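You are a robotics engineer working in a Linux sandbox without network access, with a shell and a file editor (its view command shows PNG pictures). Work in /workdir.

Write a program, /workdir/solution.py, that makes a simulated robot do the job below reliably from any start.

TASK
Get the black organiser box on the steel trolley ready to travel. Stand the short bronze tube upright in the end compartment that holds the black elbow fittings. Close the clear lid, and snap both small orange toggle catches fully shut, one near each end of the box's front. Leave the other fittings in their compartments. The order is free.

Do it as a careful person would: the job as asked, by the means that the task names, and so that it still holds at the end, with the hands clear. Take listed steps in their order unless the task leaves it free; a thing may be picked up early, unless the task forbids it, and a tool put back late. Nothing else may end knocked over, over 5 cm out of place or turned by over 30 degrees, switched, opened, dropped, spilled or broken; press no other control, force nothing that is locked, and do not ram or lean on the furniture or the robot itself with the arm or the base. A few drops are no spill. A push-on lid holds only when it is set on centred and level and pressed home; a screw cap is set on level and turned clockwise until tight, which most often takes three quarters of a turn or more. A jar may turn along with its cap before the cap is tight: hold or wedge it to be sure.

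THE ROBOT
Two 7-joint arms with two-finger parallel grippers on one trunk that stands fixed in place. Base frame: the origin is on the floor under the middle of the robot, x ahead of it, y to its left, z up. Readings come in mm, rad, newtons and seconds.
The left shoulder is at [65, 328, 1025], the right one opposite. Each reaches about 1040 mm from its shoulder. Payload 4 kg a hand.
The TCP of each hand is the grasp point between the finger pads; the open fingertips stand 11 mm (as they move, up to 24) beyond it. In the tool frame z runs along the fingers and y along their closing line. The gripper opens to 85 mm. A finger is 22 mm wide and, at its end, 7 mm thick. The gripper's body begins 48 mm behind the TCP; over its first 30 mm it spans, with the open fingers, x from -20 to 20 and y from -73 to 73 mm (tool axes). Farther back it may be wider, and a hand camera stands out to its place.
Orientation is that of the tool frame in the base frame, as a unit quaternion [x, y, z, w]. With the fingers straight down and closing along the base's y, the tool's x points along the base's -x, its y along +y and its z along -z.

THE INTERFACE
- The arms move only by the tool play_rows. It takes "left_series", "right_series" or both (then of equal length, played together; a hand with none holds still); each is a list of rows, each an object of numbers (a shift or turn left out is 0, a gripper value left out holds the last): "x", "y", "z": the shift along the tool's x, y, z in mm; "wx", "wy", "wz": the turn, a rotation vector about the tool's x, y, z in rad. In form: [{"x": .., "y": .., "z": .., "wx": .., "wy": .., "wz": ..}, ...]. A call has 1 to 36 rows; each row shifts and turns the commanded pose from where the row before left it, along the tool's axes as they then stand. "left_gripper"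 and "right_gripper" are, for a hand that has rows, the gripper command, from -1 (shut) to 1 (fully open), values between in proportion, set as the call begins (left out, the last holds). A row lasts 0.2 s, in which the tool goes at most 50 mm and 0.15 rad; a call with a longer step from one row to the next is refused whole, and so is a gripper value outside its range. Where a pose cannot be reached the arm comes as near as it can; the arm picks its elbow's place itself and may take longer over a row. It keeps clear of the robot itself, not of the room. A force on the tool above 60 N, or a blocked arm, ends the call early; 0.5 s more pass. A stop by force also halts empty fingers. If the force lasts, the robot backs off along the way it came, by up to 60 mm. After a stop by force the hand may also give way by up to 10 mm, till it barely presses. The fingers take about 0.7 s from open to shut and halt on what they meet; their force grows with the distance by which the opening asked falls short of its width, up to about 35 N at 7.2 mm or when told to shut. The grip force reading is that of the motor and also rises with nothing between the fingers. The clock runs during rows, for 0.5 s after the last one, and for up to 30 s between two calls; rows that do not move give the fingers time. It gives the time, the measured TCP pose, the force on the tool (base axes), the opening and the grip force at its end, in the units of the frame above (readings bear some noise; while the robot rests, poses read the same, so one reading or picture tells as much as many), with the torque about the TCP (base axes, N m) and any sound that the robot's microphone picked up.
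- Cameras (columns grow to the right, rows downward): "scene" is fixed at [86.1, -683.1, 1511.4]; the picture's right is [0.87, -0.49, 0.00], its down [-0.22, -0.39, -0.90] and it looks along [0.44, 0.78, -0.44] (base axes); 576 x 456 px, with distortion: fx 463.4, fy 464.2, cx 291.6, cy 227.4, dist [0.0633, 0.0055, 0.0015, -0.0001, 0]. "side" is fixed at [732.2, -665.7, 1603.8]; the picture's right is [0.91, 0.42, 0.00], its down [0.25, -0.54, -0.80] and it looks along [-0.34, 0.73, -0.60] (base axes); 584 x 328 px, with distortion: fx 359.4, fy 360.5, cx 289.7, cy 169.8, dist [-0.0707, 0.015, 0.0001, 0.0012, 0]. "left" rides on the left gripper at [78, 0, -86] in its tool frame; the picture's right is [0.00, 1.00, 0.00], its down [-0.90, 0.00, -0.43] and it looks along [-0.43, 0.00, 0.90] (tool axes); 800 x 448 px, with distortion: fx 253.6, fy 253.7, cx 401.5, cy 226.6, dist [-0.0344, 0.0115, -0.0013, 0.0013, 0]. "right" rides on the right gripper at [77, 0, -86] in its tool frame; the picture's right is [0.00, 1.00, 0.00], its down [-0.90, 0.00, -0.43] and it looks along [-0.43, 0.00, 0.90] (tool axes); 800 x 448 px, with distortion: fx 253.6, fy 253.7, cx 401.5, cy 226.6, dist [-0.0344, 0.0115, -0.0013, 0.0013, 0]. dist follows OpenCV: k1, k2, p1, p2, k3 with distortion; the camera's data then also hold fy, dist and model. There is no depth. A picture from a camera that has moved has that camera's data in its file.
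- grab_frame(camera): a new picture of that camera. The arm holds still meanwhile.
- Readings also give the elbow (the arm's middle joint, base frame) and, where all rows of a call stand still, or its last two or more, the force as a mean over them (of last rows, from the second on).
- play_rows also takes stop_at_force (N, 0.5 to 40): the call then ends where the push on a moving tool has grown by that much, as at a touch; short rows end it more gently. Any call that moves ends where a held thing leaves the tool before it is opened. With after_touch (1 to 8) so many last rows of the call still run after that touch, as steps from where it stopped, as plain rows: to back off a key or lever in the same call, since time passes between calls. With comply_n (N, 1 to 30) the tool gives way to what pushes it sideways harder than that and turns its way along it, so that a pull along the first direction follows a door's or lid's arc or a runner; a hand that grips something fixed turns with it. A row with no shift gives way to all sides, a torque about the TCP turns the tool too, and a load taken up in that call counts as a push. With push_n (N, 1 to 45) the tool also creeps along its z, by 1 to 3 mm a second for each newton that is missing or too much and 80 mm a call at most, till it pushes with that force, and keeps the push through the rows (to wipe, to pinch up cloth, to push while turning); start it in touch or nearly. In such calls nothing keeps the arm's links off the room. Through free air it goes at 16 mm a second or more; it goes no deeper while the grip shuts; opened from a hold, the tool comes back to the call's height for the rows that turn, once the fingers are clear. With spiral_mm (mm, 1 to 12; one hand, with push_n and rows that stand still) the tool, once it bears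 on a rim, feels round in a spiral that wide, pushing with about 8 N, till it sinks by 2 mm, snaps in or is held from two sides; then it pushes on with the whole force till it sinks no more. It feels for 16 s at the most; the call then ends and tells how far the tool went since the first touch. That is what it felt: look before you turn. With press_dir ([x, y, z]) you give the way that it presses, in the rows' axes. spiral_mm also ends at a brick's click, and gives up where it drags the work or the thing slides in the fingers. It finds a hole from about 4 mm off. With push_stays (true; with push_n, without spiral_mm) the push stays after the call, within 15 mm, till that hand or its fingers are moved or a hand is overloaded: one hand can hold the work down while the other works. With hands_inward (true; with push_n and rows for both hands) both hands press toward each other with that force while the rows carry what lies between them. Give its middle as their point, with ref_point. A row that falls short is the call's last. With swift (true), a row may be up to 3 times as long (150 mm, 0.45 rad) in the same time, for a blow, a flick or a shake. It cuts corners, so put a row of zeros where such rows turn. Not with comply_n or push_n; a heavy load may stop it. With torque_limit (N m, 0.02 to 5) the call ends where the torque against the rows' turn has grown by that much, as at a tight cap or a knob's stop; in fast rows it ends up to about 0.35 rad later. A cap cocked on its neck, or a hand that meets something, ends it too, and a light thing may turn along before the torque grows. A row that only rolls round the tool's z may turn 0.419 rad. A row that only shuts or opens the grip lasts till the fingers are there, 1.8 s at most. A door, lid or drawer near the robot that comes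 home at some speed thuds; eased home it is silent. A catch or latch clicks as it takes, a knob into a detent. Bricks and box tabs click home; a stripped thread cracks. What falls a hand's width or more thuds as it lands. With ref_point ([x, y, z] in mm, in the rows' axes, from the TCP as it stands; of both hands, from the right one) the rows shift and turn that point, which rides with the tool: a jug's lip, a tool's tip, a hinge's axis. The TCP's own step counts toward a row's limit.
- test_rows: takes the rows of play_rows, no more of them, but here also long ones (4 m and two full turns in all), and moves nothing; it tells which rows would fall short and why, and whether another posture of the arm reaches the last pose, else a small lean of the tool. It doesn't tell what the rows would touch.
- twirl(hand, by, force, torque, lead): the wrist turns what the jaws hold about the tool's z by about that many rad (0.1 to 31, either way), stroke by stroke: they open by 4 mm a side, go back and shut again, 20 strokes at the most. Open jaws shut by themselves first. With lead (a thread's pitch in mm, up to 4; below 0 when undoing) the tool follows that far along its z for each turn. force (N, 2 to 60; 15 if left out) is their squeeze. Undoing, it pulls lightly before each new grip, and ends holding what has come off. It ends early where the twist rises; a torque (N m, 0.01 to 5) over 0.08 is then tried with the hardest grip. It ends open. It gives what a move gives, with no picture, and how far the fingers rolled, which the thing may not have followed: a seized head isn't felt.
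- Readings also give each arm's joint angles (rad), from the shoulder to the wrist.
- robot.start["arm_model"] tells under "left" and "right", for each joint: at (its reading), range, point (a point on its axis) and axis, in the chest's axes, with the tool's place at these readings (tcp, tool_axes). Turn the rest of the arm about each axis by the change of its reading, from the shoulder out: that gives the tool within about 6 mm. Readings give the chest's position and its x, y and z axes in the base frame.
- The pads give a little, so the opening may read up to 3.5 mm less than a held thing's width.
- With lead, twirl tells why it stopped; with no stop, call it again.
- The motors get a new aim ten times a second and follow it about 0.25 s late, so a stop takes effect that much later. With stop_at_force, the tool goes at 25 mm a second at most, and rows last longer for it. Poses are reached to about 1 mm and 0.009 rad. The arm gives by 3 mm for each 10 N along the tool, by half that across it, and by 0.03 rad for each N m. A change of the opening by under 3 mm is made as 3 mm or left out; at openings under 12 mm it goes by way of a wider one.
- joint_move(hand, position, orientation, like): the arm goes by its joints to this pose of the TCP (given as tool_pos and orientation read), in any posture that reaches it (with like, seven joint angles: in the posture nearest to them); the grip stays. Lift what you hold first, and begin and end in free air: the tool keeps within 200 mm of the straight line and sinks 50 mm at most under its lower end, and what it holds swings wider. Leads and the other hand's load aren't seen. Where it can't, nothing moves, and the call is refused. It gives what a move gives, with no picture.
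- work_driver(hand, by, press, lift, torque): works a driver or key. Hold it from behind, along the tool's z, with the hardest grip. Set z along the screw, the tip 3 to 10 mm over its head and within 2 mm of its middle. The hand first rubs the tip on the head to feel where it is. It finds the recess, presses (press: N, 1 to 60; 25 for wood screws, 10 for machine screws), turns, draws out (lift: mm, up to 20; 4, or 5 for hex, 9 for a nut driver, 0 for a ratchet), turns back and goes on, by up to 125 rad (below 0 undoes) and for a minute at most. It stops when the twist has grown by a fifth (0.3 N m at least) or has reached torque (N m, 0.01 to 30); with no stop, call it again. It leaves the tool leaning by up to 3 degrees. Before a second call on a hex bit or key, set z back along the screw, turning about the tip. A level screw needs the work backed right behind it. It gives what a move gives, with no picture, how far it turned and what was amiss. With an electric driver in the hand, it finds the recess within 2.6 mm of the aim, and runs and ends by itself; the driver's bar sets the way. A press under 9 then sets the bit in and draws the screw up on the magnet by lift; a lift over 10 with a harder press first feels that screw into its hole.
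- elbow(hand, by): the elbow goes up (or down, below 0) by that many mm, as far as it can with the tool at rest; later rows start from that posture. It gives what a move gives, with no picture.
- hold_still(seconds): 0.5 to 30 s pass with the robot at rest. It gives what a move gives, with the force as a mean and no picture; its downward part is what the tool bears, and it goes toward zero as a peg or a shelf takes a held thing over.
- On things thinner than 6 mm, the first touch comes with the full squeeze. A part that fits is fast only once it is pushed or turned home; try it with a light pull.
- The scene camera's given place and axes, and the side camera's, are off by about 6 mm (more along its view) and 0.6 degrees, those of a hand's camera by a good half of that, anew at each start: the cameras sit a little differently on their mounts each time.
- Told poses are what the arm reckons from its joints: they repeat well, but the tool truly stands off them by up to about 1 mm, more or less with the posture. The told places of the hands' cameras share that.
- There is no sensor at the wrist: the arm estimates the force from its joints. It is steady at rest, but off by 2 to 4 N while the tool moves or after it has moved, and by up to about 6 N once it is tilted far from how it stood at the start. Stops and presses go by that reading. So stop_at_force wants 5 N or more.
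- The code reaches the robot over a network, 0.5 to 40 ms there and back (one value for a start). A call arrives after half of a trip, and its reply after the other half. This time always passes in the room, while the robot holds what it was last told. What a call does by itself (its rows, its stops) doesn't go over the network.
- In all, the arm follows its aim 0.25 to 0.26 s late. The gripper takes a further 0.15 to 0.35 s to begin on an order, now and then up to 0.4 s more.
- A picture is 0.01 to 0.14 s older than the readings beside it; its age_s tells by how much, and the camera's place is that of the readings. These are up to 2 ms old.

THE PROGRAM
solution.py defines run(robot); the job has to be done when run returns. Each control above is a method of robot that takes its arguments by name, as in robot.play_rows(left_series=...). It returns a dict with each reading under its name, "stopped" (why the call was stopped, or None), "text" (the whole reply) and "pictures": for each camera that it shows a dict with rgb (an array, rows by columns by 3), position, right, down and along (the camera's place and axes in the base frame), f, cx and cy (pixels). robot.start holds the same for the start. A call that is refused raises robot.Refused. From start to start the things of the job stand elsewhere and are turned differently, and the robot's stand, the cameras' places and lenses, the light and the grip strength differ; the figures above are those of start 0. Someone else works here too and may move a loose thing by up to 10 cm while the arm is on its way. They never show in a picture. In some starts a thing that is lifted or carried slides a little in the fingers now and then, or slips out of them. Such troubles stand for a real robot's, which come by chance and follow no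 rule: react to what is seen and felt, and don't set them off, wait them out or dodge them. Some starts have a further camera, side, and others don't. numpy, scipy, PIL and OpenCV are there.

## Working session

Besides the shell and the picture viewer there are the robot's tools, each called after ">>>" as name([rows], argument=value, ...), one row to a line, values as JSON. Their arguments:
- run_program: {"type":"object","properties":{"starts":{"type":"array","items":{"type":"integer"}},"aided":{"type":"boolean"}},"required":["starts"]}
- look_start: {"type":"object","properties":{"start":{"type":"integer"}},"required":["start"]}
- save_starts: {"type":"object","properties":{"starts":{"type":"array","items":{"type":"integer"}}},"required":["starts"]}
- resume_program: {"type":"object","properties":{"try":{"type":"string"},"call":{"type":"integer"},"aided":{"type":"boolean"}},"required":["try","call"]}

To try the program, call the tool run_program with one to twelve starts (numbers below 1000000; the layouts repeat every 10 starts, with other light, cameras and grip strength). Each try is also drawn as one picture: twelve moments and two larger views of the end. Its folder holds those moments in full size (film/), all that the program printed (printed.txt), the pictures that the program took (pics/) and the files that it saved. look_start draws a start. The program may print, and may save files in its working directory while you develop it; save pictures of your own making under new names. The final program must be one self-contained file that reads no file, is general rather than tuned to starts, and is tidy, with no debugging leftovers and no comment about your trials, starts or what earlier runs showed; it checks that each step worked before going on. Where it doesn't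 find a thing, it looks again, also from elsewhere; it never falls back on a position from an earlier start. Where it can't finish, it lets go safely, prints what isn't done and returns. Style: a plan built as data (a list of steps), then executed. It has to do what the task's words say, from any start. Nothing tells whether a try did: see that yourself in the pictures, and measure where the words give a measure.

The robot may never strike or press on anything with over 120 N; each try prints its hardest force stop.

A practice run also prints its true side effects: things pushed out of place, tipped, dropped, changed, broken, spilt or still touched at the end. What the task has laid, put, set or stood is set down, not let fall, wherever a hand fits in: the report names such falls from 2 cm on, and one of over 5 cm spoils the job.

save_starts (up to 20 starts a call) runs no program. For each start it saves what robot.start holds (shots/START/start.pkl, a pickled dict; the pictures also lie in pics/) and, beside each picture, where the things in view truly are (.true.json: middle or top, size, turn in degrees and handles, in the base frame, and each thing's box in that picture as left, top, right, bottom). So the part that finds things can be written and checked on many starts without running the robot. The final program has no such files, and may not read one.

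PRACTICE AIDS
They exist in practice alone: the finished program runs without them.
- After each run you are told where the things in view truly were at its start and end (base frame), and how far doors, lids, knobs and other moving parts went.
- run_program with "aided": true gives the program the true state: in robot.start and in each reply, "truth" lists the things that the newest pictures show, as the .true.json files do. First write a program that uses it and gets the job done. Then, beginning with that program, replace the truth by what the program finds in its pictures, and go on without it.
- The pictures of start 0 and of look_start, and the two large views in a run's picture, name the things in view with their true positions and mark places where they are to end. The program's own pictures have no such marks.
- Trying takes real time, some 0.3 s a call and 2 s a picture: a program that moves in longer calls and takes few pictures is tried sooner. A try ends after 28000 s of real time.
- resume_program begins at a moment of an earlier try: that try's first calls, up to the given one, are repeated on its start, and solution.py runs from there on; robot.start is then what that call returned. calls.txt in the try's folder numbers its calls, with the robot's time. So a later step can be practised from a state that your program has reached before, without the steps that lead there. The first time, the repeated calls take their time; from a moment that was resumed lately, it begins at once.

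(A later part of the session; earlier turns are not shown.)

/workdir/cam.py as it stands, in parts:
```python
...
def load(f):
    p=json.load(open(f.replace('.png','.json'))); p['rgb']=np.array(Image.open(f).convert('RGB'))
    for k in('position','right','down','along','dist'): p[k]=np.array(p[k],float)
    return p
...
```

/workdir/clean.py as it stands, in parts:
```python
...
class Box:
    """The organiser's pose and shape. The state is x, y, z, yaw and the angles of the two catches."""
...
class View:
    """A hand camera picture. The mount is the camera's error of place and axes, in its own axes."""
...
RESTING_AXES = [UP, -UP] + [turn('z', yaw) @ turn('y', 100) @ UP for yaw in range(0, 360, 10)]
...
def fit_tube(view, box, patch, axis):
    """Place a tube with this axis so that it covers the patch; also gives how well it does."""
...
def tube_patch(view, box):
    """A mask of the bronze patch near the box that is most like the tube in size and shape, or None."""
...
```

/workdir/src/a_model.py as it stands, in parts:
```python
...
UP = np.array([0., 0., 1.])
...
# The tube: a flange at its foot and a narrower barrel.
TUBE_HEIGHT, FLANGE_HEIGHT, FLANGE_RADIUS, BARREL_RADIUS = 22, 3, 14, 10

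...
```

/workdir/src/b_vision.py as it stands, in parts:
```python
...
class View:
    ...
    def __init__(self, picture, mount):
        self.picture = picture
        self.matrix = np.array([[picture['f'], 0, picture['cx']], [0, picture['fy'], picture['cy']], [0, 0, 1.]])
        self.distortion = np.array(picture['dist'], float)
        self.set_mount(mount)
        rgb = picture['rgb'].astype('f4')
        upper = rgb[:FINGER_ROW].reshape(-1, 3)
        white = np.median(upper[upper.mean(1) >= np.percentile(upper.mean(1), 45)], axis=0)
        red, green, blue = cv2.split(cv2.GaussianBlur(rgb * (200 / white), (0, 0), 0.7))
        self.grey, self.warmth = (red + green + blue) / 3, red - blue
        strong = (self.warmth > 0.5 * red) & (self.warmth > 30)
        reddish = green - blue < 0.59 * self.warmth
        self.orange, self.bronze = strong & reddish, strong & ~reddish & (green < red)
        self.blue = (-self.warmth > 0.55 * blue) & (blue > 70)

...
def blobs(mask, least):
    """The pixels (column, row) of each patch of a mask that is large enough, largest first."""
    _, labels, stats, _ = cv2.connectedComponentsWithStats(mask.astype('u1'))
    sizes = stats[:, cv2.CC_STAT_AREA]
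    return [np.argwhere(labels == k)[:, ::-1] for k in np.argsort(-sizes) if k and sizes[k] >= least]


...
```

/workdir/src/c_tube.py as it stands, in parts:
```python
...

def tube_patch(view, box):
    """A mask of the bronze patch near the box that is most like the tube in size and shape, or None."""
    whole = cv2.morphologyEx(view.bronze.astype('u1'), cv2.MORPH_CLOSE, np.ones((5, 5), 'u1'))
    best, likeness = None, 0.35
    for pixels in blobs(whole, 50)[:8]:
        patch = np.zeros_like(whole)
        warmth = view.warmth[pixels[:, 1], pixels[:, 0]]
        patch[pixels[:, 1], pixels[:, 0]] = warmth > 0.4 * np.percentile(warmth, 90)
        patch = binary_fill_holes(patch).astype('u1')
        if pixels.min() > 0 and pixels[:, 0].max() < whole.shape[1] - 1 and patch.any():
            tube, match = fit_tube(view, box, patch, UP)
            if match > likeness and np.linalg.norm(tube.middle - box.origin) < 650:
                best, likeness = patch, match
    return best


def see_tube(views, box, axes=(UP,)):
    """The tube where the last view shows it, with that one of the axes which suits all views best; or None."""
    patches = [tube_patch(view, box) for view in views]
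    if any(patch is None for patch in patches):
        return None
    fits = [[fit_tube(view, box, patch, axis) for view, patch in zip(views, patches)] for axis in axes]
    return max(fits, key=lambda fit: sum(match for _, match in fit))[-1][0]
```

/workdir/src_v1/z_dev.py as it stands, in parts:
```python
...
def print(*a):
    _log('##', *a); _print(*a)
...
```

View /workdir/pics/a.png

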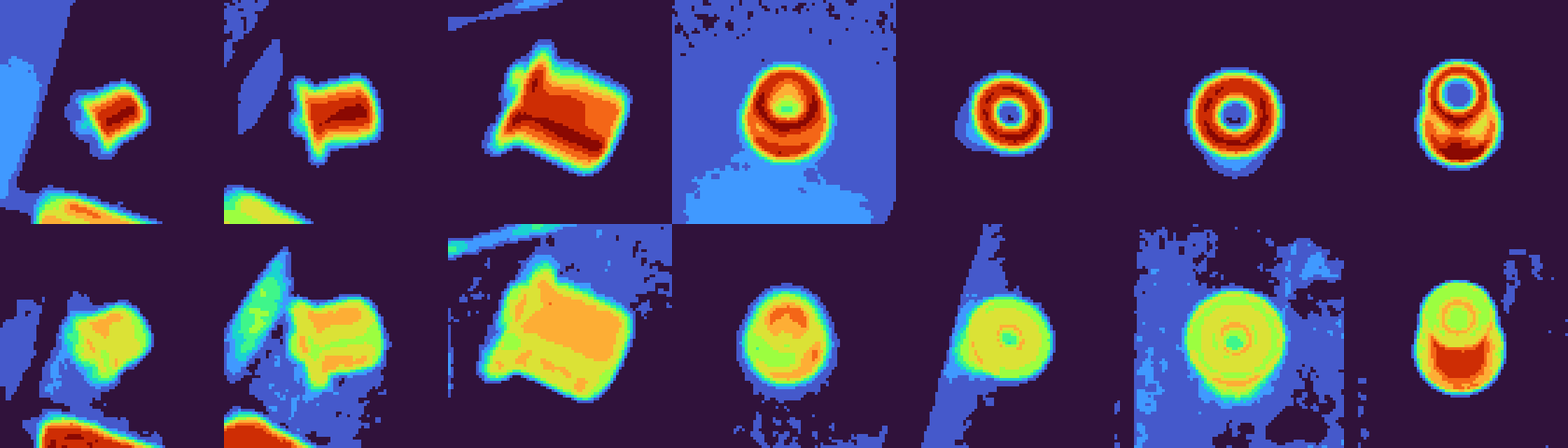

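```bash
cd /workdir; cat > t9.py <<'E'
import pickle,glob,sys,re,numpy as np,time
exec(open('clean.py').read())
np.set_printoptions(precision=1,suppress=True,linewidth=200)
items=[('009_start1',n) for n in (26,31,56,61,108,113)]+[('009_start3',n) for n in (26,31,56,61,78)]+[('009_start8',n) for n in (26,55,72)]+[('009_start9',48)]
D=[]
for run,n in items:
    log=open(f'runs/{run}/log.txt').read()
    m=re.search(r'> fit_box \[([^\]]*)\] \[([^\]]*)\]',log)
    box=Box([float(x) for x in m[1].split()]); mount=np.array([float(x) for x in m[2].split()])
    pic,truth,who,op=pickle.load(open(f'runs/{run}/p{n:03d}.pkl','rb'))
    v=View(pic,mount); D.append((run,n,v,box,tube_patch(v,box),[x for x in truth if 'bush' in x['name']][0]))
for FLANGE_RADIUS,BARREL_RADIUS,thr in ((14.5,10,.4),(14.5,10,.3),(14.5,10,.2),(15,10,.25),(15,9.5,.25),(15,9.5,.33)):
    print(FLANGE_RADIUS,BARREL_RADIUS,thr)
    for run,n,v,box,p,b in D:
        p90=np.percentile(v.warmth[p>0],90)
        red=v.grey+v.warmth/2
        q=(cv2.dilate(p,np.ones((11,11),'u1'))>0)&(v.warmth>thr*p90)&(v.warmth>0.5*red)
        q=binary_fill_holes(q).astype('u1')
        s=np.array([fit_tube(v,box,q,a)[1] for a in RESTING_AXES]); k=s[2:].argmax()
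        print('  ',run[-1],n,b['tilt'],'up %.2f inv %.2f ly %.2f @%d (opp %.2f)'%(s[0],s[1],s[2+k],k*10,s[2+(k+18)%36]))
E
python3 t9.py > o.txt; python3 - <<'E'
L=open('/workdir/o.txt').read().split('\n')[:-1]
n=16
for g in (0,3):
    for i in range(n): print(' | '.join(L[(g+j)*n+i].ljust(56) for j in range(3)))
E
```

```text
14.5 10 0.4                                              | 14.5 10 0.3                                              | 14.5 10 0.2                                             
   1 26 0 up 0.94 inv 0.85 ly 0.81 @20 (opp 0.76)        |    1 26 0 up 0.94 inv 0.85 ly 0.81 @20 (opp 0.76)        |    1 26 0 up 0.94 inv 0.85 ly 0.81 @20 (opp 0.76)       
   1 31 0 up 0.97 inv 0.76 ly 0.76 @200 (opp 0.75)       |    1 31 0 up 0.97 inv 0.76 ly 0.76 @200 (opp 0.75)       |    1 31 0 up 0.97 inv 0.76 ly 0.76 @200 (opp 0.75)      
   1 56 100 up 0.66 inv 0.61 ly 0.76 @130 (opp 0.73)     |    1 56 100 up 0.73 inv 0.68 ly 0.82 @310 (opp 0.77)     |    1 56 100 up 0.77 inv 0.76 ly 0.87 @310 (opp 0.77)    
   1 61 100 up 0.73 inv 0.60 ly 0.77 @320 (opp 0.76)     |    1 61 100 up 0.77 inv 0.65 ly 0.82 @310 (opp 0.78)     |    1 61 100 up 0.79 inv 0.70 ly 0.87 @310 (opp 0.79)    
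   1 108 100 up 0.65 inv 0.61 ly 0.76 @130 (opp 0.72)    |    1 108 100 up 0.71 inv 0.67 ly 0.80 @300 (opp 0.79)    |    1 108 100 up 0.77 inv 0.75 ly 0.86 @310 (opp 0.78)   
   1 113 100 up 0.72 inv 0.59 ly 0.75 @140 (opp 0.75)    |    1 113 100 up 0.77 inv 0.64 ly 0.80 @320 (opp 0.79)    |    1 113 100 up 0.79 inv 0.69 ly 0.86 @310 (opp 0.78)   
   3 26 0 up 0.91 inv 0.83 ly 0.79 @40 (opp 0.76)        |    3 26 0 up 0.91 inv 0.83 ly 0.79 @40 (opp 0.76)        |    3 26 0 up 0.91 inv 0.83 ly 0.79 @40 (opp 0.76)       
   3 31 0 up 0.94 inv 0.75 ly 0.76 @260 (opp 0.74)       |    3 31 0 up 0.94 inv 0.75 ly 0.76 @260 (opp 0.74)       |    3 31 0 up 0.94 inv 0.75 ly 0.76 @260 (opp 0.74)      
   3 56 180 up 0.83 inv 0.92 ly 0.79 @50 (opp 0.69)      |    3 56 180 up 0.78 inv 0.87 ly 0.79 @20 (opp 0.70)      |    3 56 180 up 0.73 inv 0.81 ly 0.77 @20 (opp 0.66)     
   3 61 180 up 0.73 inv 0.92 ly 0.70 @100 (opp 0.63)     |    3 61 180 up 0.71 inv 0.89 ly 0.69 @80 (opp 0.62)      |    3 61 180 up 0.68 inv 0.85 ly 0.66 @100 (opp 0.60)    
   3 78 180 up 0.80 inv 0.86 ly 0.81 @320 (opp 0.76)     |    3 78 180 up 0.80 inv 0.86 ly 0.81 @40 (opp 0.76)      |    3 78 180 up 0.79 inv 0.88 ly 0.82 @50 (opp 0.68)     
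   8 26 0 up 0.96 inv 0.86 ly 0.80 @30 (opp 0.74)        |    8 26 0 up 0.96 inv 0.86 ly 0.80 @30 (opp 0.74)        |    8 26 0 up 0.96 inv 0.86 ly 0.80 @30 (opp 0.74)       
   8 55 0 up 0.98 inv 0.78 ly 0.76 @270 (opp 0.76)       |    8 55 0 up 0.98 inv 0.78 ly 0.76 @270 (opp 0.76)       |    8 55 0 up 0.98 inv 0.78 ly 0.76 @270 (opp 0.76)      
   8 72 0 up 0.95 inv 0.86 ly 0.90 @10 (opp 0.77)        |    8 72 0 up 0.91 inv 0.86 ly 0.90 @10 (opp 0.75)        |    8 72 0 up 0.86 inv 0.86 ly 0.89 @0 (opp 0.75)        
   9 48 0 up 0.94 inv 0.85 ly 0.91 @0 (opp 0.77)         |    9 48 0 up 0.90 inv 0.85 ly 0.91 @0 (opp 0.76)         |    9 48 0 up 0.84 inv 0.84 ly 0.87 @0 (opp 0.74)        
15 10 0.25                                               | 15 9.5 0.25                                              | 15 9.5 0.33                                             
   1 26 0 up 0.91 inv 0.80 ly 0.79 @20 (opp 0.75)        |    1 26 0 up 0.92 inv 0.80 ly 0.79 @30 (opp 0.73)        |    1 26 0 up 0.92 inv 0.80 ly 0.79 @30 (opp 0.73)       
   1 31 0 up 0.91 inv 0.71 ly 0.75 @200 (opp 0.73)       |    1 31 0 up 0.91 inv 0.71 ly 0.73 @210 (opp 0.72)       |    1 31 0 up 0.91 inv 0.71 ly 0.73 @210 (opp 0.72)      
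   1 56 100 up 0.73 inv 0.69 ly 0.83 @310 (opp 0.77)     |    1 56 100 up 0.74 inv 0.69 ly 0.82 @310 (opp 0.75)     |    1 56 100 up 0.69 inv 0.63 ly 0.79 @300 (opp 0.75)    
   1 61 100 up 0.77 inv 0.63 ly 0.82 @320 (opp 0.79)     |    1 61 100 up 0.77 inv 0.63 ly 0.83 @310 (opp 0.76)     |    1 61 100 up 0.73 inv 0.59 ly 0.79 @310 (opp 0.76)    
   1 108 100 up 0.73 inv 0.68 ly 0.83 @310 (opp 0.78)    |    1 108 100 up 0.73 inv 0.68 ly 0.81 @310 (opp 0.77)    |    1 108 100 up 0.69 inv 0.62 ly 0.78 @310 (opp 0.76)   
   1 113 100 up 0.76 inv 0.63 ly 0.81 @320 (opp 0.78)    |    1 113 100 up 0.76 inv 0.63 ly 0.81 @320 (opp 0.77)    |    1 113 100 up 0.73 inv 0.59 ly 0.78 @320 (opp 0.77)   
   3 26 0 up 0.87 inv 0.79 ly 0.78 @30 (opp 0.75)        |    3 26 0 up 0.89 inv 0.80 ly 0.78 @30 (opp 0.72)        |    3 26 0 up 0.89 inv 0.80 ly 0.78 @30 (opp 0.72)       
   3 31 0 up 0.88 inv 0.70 ly 0.75 @260 (opp 0.74)       |    3 31 0 up 0.88 inv 0.70 ly 0.73 @160 (opp 0.71)       |    3 31 0 up 0.88 inv 0.70 ly 0.73 @160 (opp 0.71)      
   3 56 180 up 0.80 inv 0.88 ly 0.78 @20 (opp 0.69)      |    3 56 180 up 0.78 inv 0.88 ly 0.77 @10 (opp 0.66)      |    3 56 180 up 0.83 inv 0.93 ly 0.79 @10 (opp 0.69)     
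   3 61 180 up 0.74 inv 0.92 ly 0.68 @100 (opp 0.61)     |    3 61 180 up 0.74 inv 0.92 ly 0.66 @100 (opp 0.59)     |    3 61 180 up 0.77 inv 0.96 ly 0.68 @100 (opp 0.60)    
   3 78 180 up 0.83 inv 0.89 ly 0.82 @30 (opp 0.75)      |    3 78 180 up 0.83 inv 0.89 ly 0.82 @40 (opp 0.73)      |    3 78 180 up 0.83 inv 0.89 ly 0.81 @330 (opp 0.74)    
   8 26 0 up 0.91 inv 0.82 ly 0.79 @30 (opp 0.73)        |    8 26 0 up 0.93 inv 0.82 ly 0.79 @30 (opp 0.72)        |    8 26 0 up 0.93 inv 0.82 ly 0.79 @30 (opp 0.72)       
   8 55 0 up 0.91 inv 0.72 ly 0.75 @260 (opp 0.74)       |    8 55 0 up 0.91 inv 0.72 ly 0.73 @260 (opp 0.72)       |    8 55 0 up 0.91 inv 0.72 ly 0.73 @260 (opp 0.72)      
   8 72 0 up 0.92 inv 0.86 ly 0.91 @0 (opp 0.74)         |    8 72 0 up 0.90 inv 0.86 ly 0.89 @10 (opp 0.73)        |    8 72 0 up 0.93 inv 0.87 ly 0.90 @10 (opp 0.73)       
   9 48 0 up 0.91 inv 0.86 ly 0.90 @0 (opp 0.75)         |    9 48 0 up 0.89 inv 0.86 ly 0.89 @350 (opp 0.74)       |    9 48 0 up 0.92 inv 0.85 ly 0.89 @0 (opp 0.74)        
```

```bash
cd /workdir; python3 - <<'E'
s=open('t9.py').read()
s=s.replace('((14.5,10,.4),(14.5,10,.3),(14.5,10,.2),(15,10,.25),(15,9.5,.25),(15,9.5,.33))','((14.3,9.7,(.15,.4,5)),(14.3,9.7,(.15,.5,5)),(14.3,9.7,(.2,.45,5)),(14.3,9.7,(.15,.5,3)),(14,10,(.15,.4,5)),(14,9.5,(.15,.4,5)))')
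s=s.replace("(v.warmth>thr*p90)&(v.warmth>0.5*red)","(v.warmth>thr[0]*p90)&(v.warmth>0.5*red)&(v.warmth>thr[1]*cv2.dilate(v.warmth,np.ones((thr[2],)*2,'u1')))\n        q=cv2.morphologyEx(q.astype('u1'),cv2.MORPH_CLOSE,np.ones((3,3),'u1'))")
open('t9.py','w').write(s)
E
python3 t9.py > o.txt; python3 - <<'E'
L=open('/workdir/o.txt').read().split('\n')[:-1]
n=16
for g in (0,3):
    for i in range(n): print(' | '.join(L[(g+j)*n+i].ljust(56) for j in range(3)))
E
```

```text
14.3 9.7 (0.15, 0.4, 5)                                  | 14.3 9.7 (0.15, 0.5, 5)                                  | 14.3 9.7 (0.2, 0.45, 5)                                 
   1 26 0 up 0.96 inv 0.87 ly 0.81 @20 (opp 0.75)        |    1 26 0 up 0.96 inv 0.87 ly 0.81 @20 (opp 0.75)        |    1 26 0 up 0.96 inv 0.87 ly 0.81 @20 (opp 0.75)       
   1 31 0 up 0.99 inv 0.78 ly 0.75 @210 (opp 0.74)       |    1 31 0 up 0.99 inv 0.78 ly 0.75 @210 (opp 0.74)       |    1 31 0 up 0.99 inv 0.78 ly 0.75 @210 (opp 0.74)      
   1 56 100 up 0.76 inv 0.76 ly 0.85 @310 (opp 0.74)     |    1 56 100 up 0.74 inv 0.70 ly 0.82 @310 (opp 0.75)     |    1 56 100 up 0.75 inv 0.72 ly 0.84 @310 (opp 0.75)    
   1 61 100 up 0.79 inv 0.70 ly 0.86 @310 (opp 0.77)     |    1 61 100 up 0.77 inv 0.66 ly 0.83 @310 (opp 0.77)     |    1 61 100 up 0.79 inv 0.68 ly 0.85 @310 (opp 0.78)    
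   1 108 100 up 0.76 inv 0.74 ly 0.83 @310 (opp 0.77)    |    1 108 100 up 0.72 inv 0.68 ly 0.78 @310 (opp 0.77)    |    1 108 100 up 0.74 inv 0.70 ly 0.82 @310 (opp 0.78)   
   1 113 100 up 0.78 inv 0.70 ly 0.86 @310 (opp 0.76)    |    1 113 100 up 0.76 inv 0.66 ly 0.84 @310 (opp 0.76)    |    1 113 100 up 0.77 inv 0.67 ly 0.84 @310 (opp 0.76)   
   3 26 0 up 0.95 inv 0.85 ly 0.80 @30 (opp 0.74)        |    3 26 0 up 0.95 inv 0.85 ly 0.80 @30 (opp 0.74)        |    3 26 0 up 0.95 inv 0.85 ly 0.80 @30 (opp 0.74)       
   3 31 0 up 0.97 inv 0.77 ly 0.75 @160 (opp 0.74)       |    3 31 0 up 0.97 inv 0.77 ly 0.75 @160 (opp 0.74)       |    3 31 0 up 0.97 inv 0.77 ly 0.75 @160 (opp 0.74)      
   3 56 180 up 0.77 inv 0.85 ly 0.77 @20 (opp 0.68)      |    3 56 180 up 0.83 inv 0.91 ly 0.79 @40 (opp 0.70)      |    3 56 180 up 0.81 inv 0.90 ly 0.78 @10 (opp 0.69)     
   3 61 180 up 0.69 inv 0.87 ly 0.67 @100 (opp 0.60)     |    3 61 180 up 0.72 inv 0.91 ly 0.69 @110 (opp 0.62)     |    3 61 180 up 0.71 inv 0.89 ly 0.68 @100 (opp 0.62)    
   3 78 180 up 0.79 inv 0.88 ly 0.82 @320 (opp 0.71)     |    3 78 180 up 0.79 inv 0.92 ly 0.82 @320 (opp 0.71)     |    3 78 180 up 0.80 inv 0.91 ly 0.84 @320 (opp 0.74)    
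   8 26 0 up 0.98 inv 0.88 ly 0.80 @30 (opp 0.73)        |    8 26 0 up 0.98 inv 0.88 ly 0.80 @30 (opp 0.73)        |    8 26 0 up 0.98 inv 0.88 ly 0.80 @30 (opp 0.73)       
   8 55 0 up 0.99 inv 0.80 ly 0.75 @260 (opp 0.74)       |    8 55 0 up 0.99 inv 0.80 ly 0.75 @260 (opp 0.74)       |    8 55 0 up 0.99 inv 0.80 ly 0.75 @260 (opp 0.74)      
   8 72 0 up 0.91 inv 0.86 ly 0.90 @10 (opp 0.75)        |    8 72 0 up 0.96 inv 0.86 ly 0.89 @0 (opp 0.76)         |    8 72 0 up 0.92 inv 0.86 ly 0.90 @0 (opp 0.75)        
   9 48 0 up 0.89 inv 0.84 ly 0.91 @0 (opp 0.75)         |    9 48 0 up 0.93 inv 0.85 ly 0.92 @0 (opp 0.75)         |    9 48 0 up 0.90 inv 0.85 ly 0.92 @0 (opp 0.75)        
14.3 9.7 (0.15, 0.5, 3)                                  | 14 10 (0.15, 0.4, 5)                                     | 14 9.5 (0.15, 0.4, 5)                                   
   1 26 0 up 0.96 inv 0.87 ly 0.81 @20 (opp 0.75)        |    1 26 0 up 0.97 inv 0.89 ly 0.81 @20 (opp 0.76)        |    1 26 0 up 0.98 inv 0.89 ly 0.81 @30 (opp 0.75)       
   1 31 0 up 0.99 inv 0.78 ly 0.75 @210 (opp 0.74)       |    1 31 0 up 0.96 inv 0.82 ly 0.77 @210 (opp 0.75)       |    1 31 0 up 0.96 inv 0.82 ly 0.75 @200 (opp 0.74)      
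   1 56 100 up 0.77 inv 0.77 ly 0.86 @310 (opp 0.75)     |    1 56 100 up 0.75 inv 0.77 ly 0.87 @310 (opp 0.76)     |    1 56 100 up 0.76 inv 0.77 ly 0.85 @310 (opp 0.74)    
   1 61 100 up 0.80 inv 0.73 ly 0.87 @310 (opp 0.77)     |    1 61 100 up 0.78 inv 0.72 ly 0.87 @310 (opp 0.78)     |    1 61 100 up 0.78 inv 0.72 ly 0.86 @310 (opp 0.77)    
   1 108 100 up 0.78 inv 0.77 ly 0.83 @310 (opp 0.76)    |    1 108 100 up 0.76 inv 0.76 ly 0.85 @310 (opp 0.78)    |    1 108 100 up 0.77 inv 0.76 ly 0.83 @310 (opp 0.75)   
   1 113 100 up 0.79 inv 0.73 ly 0.87 @310 (opp 0.77)    |    1 113 100 up 0.78 inv 0.72 ly 0.87 @310 (opp 0.77)    |    1 113 100 up 0.78 inv 0.72 ly 0.86 @310 (opp 0.75)   
   3 26 0 up 0.95 inv 0.85 ly 0.80 @30 (opp 0.74)        |    3 26 0 up 0.95 inv 0.87 ly 0.80 @30 (opp 0.78)        |    3 26 0 up 0.96 inv 0.88 ly 0.80 @30 (opp 0.75)       
   3 31 0 up 0.97 inv 0.77 ly 0.75 @160 (opp 0.74)       |    3 31 0 up 0.98 inv 0.80 ly 0.77 @260 (opp 0.75)       |    3 31 0 up 0.98 inv 0.80 ly 0.75 @170 (opp 0.73)      
   3 56 180 up 0.74 inv 0.81 ly 0.76 @20 (opp 0.65)      |    3 56 180 up 0.77 inv 0.82 ly 0.78 @40 (opp 0.67)      |    3 56 180 up 0.74 inv 0.81 ly 0.76 @40 (opp 0.65)     
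   3 61 180 up 0.68 inv 0.84 ly 0.66 @100 (opp 0.59)     |    3 61 180 up 0.66 inv 0.83 ly 0.68 @100 (opp 0.62)     |    3 61 180 up 0.66 inv 0.83 ly 0.65 @110 (opp 0.59)    
   3 78 180 up 0.78 inv 0.86 ly 0.80 @50 (opp 0.67)      |    3 78 180 up 0.78 inv 0.86 ly 0.81 @320 (opp 0.72)     |    3 78 180 up 0.78 inv 0.85 ly 0.79 @40 (opp 0.70)     
   8 26 0 up 0.98 inv 0.88 ly 0.80 @30 (opp 0.73)        |    8 26 0 up 0.99 inv 0.90 ly 0.81 @20 (opp 0.76)        |    8 26 0 up 0.98 inv 0.90 ly 0.81 @30 (opp 0.73)       
   8 55 0 up 0.99 inv 0.80 ly 0.75 @260 (opp 0.74)       |    8 55 0 up 0.97 inv 0.83 ly 0.77 @270 (opp 0.77)       |    8 55 0 up 0.97 inv 0.83 ly 0.75 @130 (opp 0.73)      
   8 72 0 up 0.90 inv 0.86 ly 0.89 @0 (opp 0.74)         |    8 72 0 up 0.91 inv 0.85 ly 0.91 @10 (opp 0.76)        |    8 72 0 up 0.89 inv 0.85 ly 0.89 @0 (opp 0.75)        
   9 48 0 up 0.88 inv 0.85 ly 0.89 @0 (opp 0.75)         |    9 48 0 up 0.88 inv 0.84 ly 0.91 @0 (opp 0.77)         |    9 48 0 up 0.86 inv 0.84 ly 0.89 @0 (opp 0.74)        
```

```bash
cd /workdir; python3 - <<'E'
def sub(f,a,b):
    s=open(f).read(); assert s.count(a)==1,(f,a,s.count(a)); open(f,'w').write(s.replace(a,b))
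sub('src/a_model.py','= 22, 3, 14, 10','= 22, 3, 14.3, 9.7')
sub('src/b_vision.py','''        strong = (self.warmth > 0.5 * red) & (self.warmth > 30)
        reddish = green - blue < 0.59 * self.warmth
        self.orange, self.bronze = strong & reddish, strong & ~reddish & (green < red)''','''        self.saturated = self.warmth > 0.5 * red
        strong, reddish = self.saturated & (self.warmth > 30), green - blue < 0.59 * self.warmth
        self.orange, self.bronze = strong & reddish, strong & ~reddish & (green < red)''')
s=open('src/c_tube.py').read()
a=s.index('def tube_patch'); b=s.index('def see_tube')
s=s[:a]+'''def tube_patch(view, box):
    """A mask of the bronze patch near the box that is most like the tube in size and shape, or None."""
    square = np.ones((5, 5), 'u1')
    crisp = view.saturated & ~view.orange & (view.warmth > 0.45 * cv2.dilate(view.warmth, square))
    best, likeness = None, 0.35
    for pixels in blobs(cv2.morphologyEx(view.bronze.astype('u1'), cv2.MORPH_CLOSE, square), 50)[:8]:
        if pixels.min() == 0 or pixels[:, 0].max() == crisp.shape[1] - 1:
            continue
        # The brightly lit core, and the shaded rim around it; mirror images are as dim, but lie farther off.
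        warmth = view.warmth[pixels[:, 1], pixels[:, 0]]
        lit, core = np.percentile(warmth, 90), np.zeros(crisp.shape, 'u1')
        core[pixels[:, 1], pixels[:, 0]] = warmth > 0.4 * lit
        patch = cv2.dilate(core, square, iterations=2) & crisp & (view.warmth > 0.18 * lit)
        patch = binary_fill_holes(cv2.morphologyEx(patch, cv2.MORPH_CLOSE, square[:3, :3])).astype('u1')
        tube, match = fit_tube(view, box, patch, UP)
        if match > likeness and np.linalg.norm(tube.middle - box.origin) < 650:
            best, likeness = patch, match
    return best


'''+s[b:]
open('src/c_tube.py','w').write(s)
E
./build.sh; python3 t8.py 009_start1 009_start3 009_start6 | grep -v find_tube | cut -c1-130
```

```text
860 clean.py
009_start1/p026.pkl inspect_tube<s up 0.97 inv 0.88 ly 0.82 @20 (0, array([ 0.9,  1.1, -2.7])) 787 0.08
009_start1/p031.pkl pick_tube<stan up 0.98 inv 0.79 ly 0.75 @200 (0, array([ 0.6,  0.6, -2.7])) 1641 0.08
009_start1/p034.pkl pick_tube<stan up 0.98 inv 0.76 ly 0.75 @120 (0, array([ 0.4,  0.2, -2.7])) 2467 0.07
009_start1/p056.pkl inspect_tube<s up 0.75 inv 0.72 ly 0.84 @310 (100, array([ 1.9, -1.1, -1.1])) 648 0.07
009_start1/p061.pkl pick_tube<stan up 0.79 inv 0.68 ly 0.86 @310 (100, array([ 0.6, -1.2, -1.1])) 1413 0.06
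009_start1/p082.pkl inspect_tube<s up 0.74 inv 0.70 ly 0.82 @310 (100, array([ 2.1, -1.7, -1.1])) 627 0.06
009_start1/p087.pkl pick_tube<stan up 0.78 inv 0.68 ly 0.84 @310 (100, array([ 0.8, -1. , -1.1])) 1397 0.07
009_start1/p108.pkl inspect_tube<s up 0.74 inv 0.71 ly 0.81 @310 (100, array([ 2.4, -1.6, -1.1])) 633 0.07
009_start1/p113.pkl pick_tube<stan up 0.77 inv 0.67 ly 0.84 @310 (100, array([ 1.1, -1.1, -1.1])) 1410 0.07
009_start1/p134.pkl inspect_tube<s up 0.74 inv 0.70 ly 0.81 @310 (100, array([ 2. , -1.6, -1.1])) 633 0.06
009_start1/p139.pkl pick_tube<stan up 0.77 inv 0.68 ly 0.85 @310 (100, array([ 0.9, -1.1, -1.1])) 1413 0.06
009_start3/p026.pkl inspect_tube<s up 0.95 inv 0.86 ly 0.80 @30 (0, array([ 1.2,  0.5, -2.3])) 706 0.08
009_start3/p031.pkl pick_tube<stan up 0.97 inv 0.78 ly 0.75 @150 (0, array([ 1.2, -0.1, -2.3])) 1439 0.08
009_start3/p034.pkl pick_tube<stan up 0.99 inv 0.76 ly 0.75 @150 (0, array([ 1. , -0. , -2.3])) 2121 0.07
009_start3/p056.pkl inspect_tube<s up 0.81 inv 0.90 ly 0.78 @10 (180, array([ 1.7,  0.2, -2.3])) 910 0.06
009_start3/p061.pkl pick_tube<stan up 0.71 inv 0.89 ly 0.68 @100 (180, array([ 1.2,  0.5, -2.3])) 2091 0.07
009_start3/p064.pkl pick_tube<stan up 0.67 inv 0.88 ly 0.67 @50 (180, array([ 1.3,  0.8, -2.3])) 3149 0.07
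009_start3/p078.pkl look_into<tube up 0.80 inv 0.92 ly 0.84 @320 (180, array([ 2.1,  0.7, -2.3])) 828 0.08
009_start6/p026.pkl inspect_tube<s up 0.97 inv 0.87 ly 0.81 @30 (0, array([ 0.2,  3. , -2.7])) 743 0.08
009_start6/p031.pkl pick_tube<stan up 0.97 inv 0.81 ly 0.75 @240 (0, array([ 0.2,  2.1, -2.7])) 1535 0.07
009_start6/p034.pkl pick_tube<stan up 0.93 inv 0.81 ly 0.75 @130 (0, array([-0.4,  1.8, -2.7])) 2389 0.08
009_start6/p048.pkl look_into<tube up 0.90 inv 0.85 ly 0.90 @0 (0, array([ 1.5,  2.3, -1. ])) 873 0.06
```

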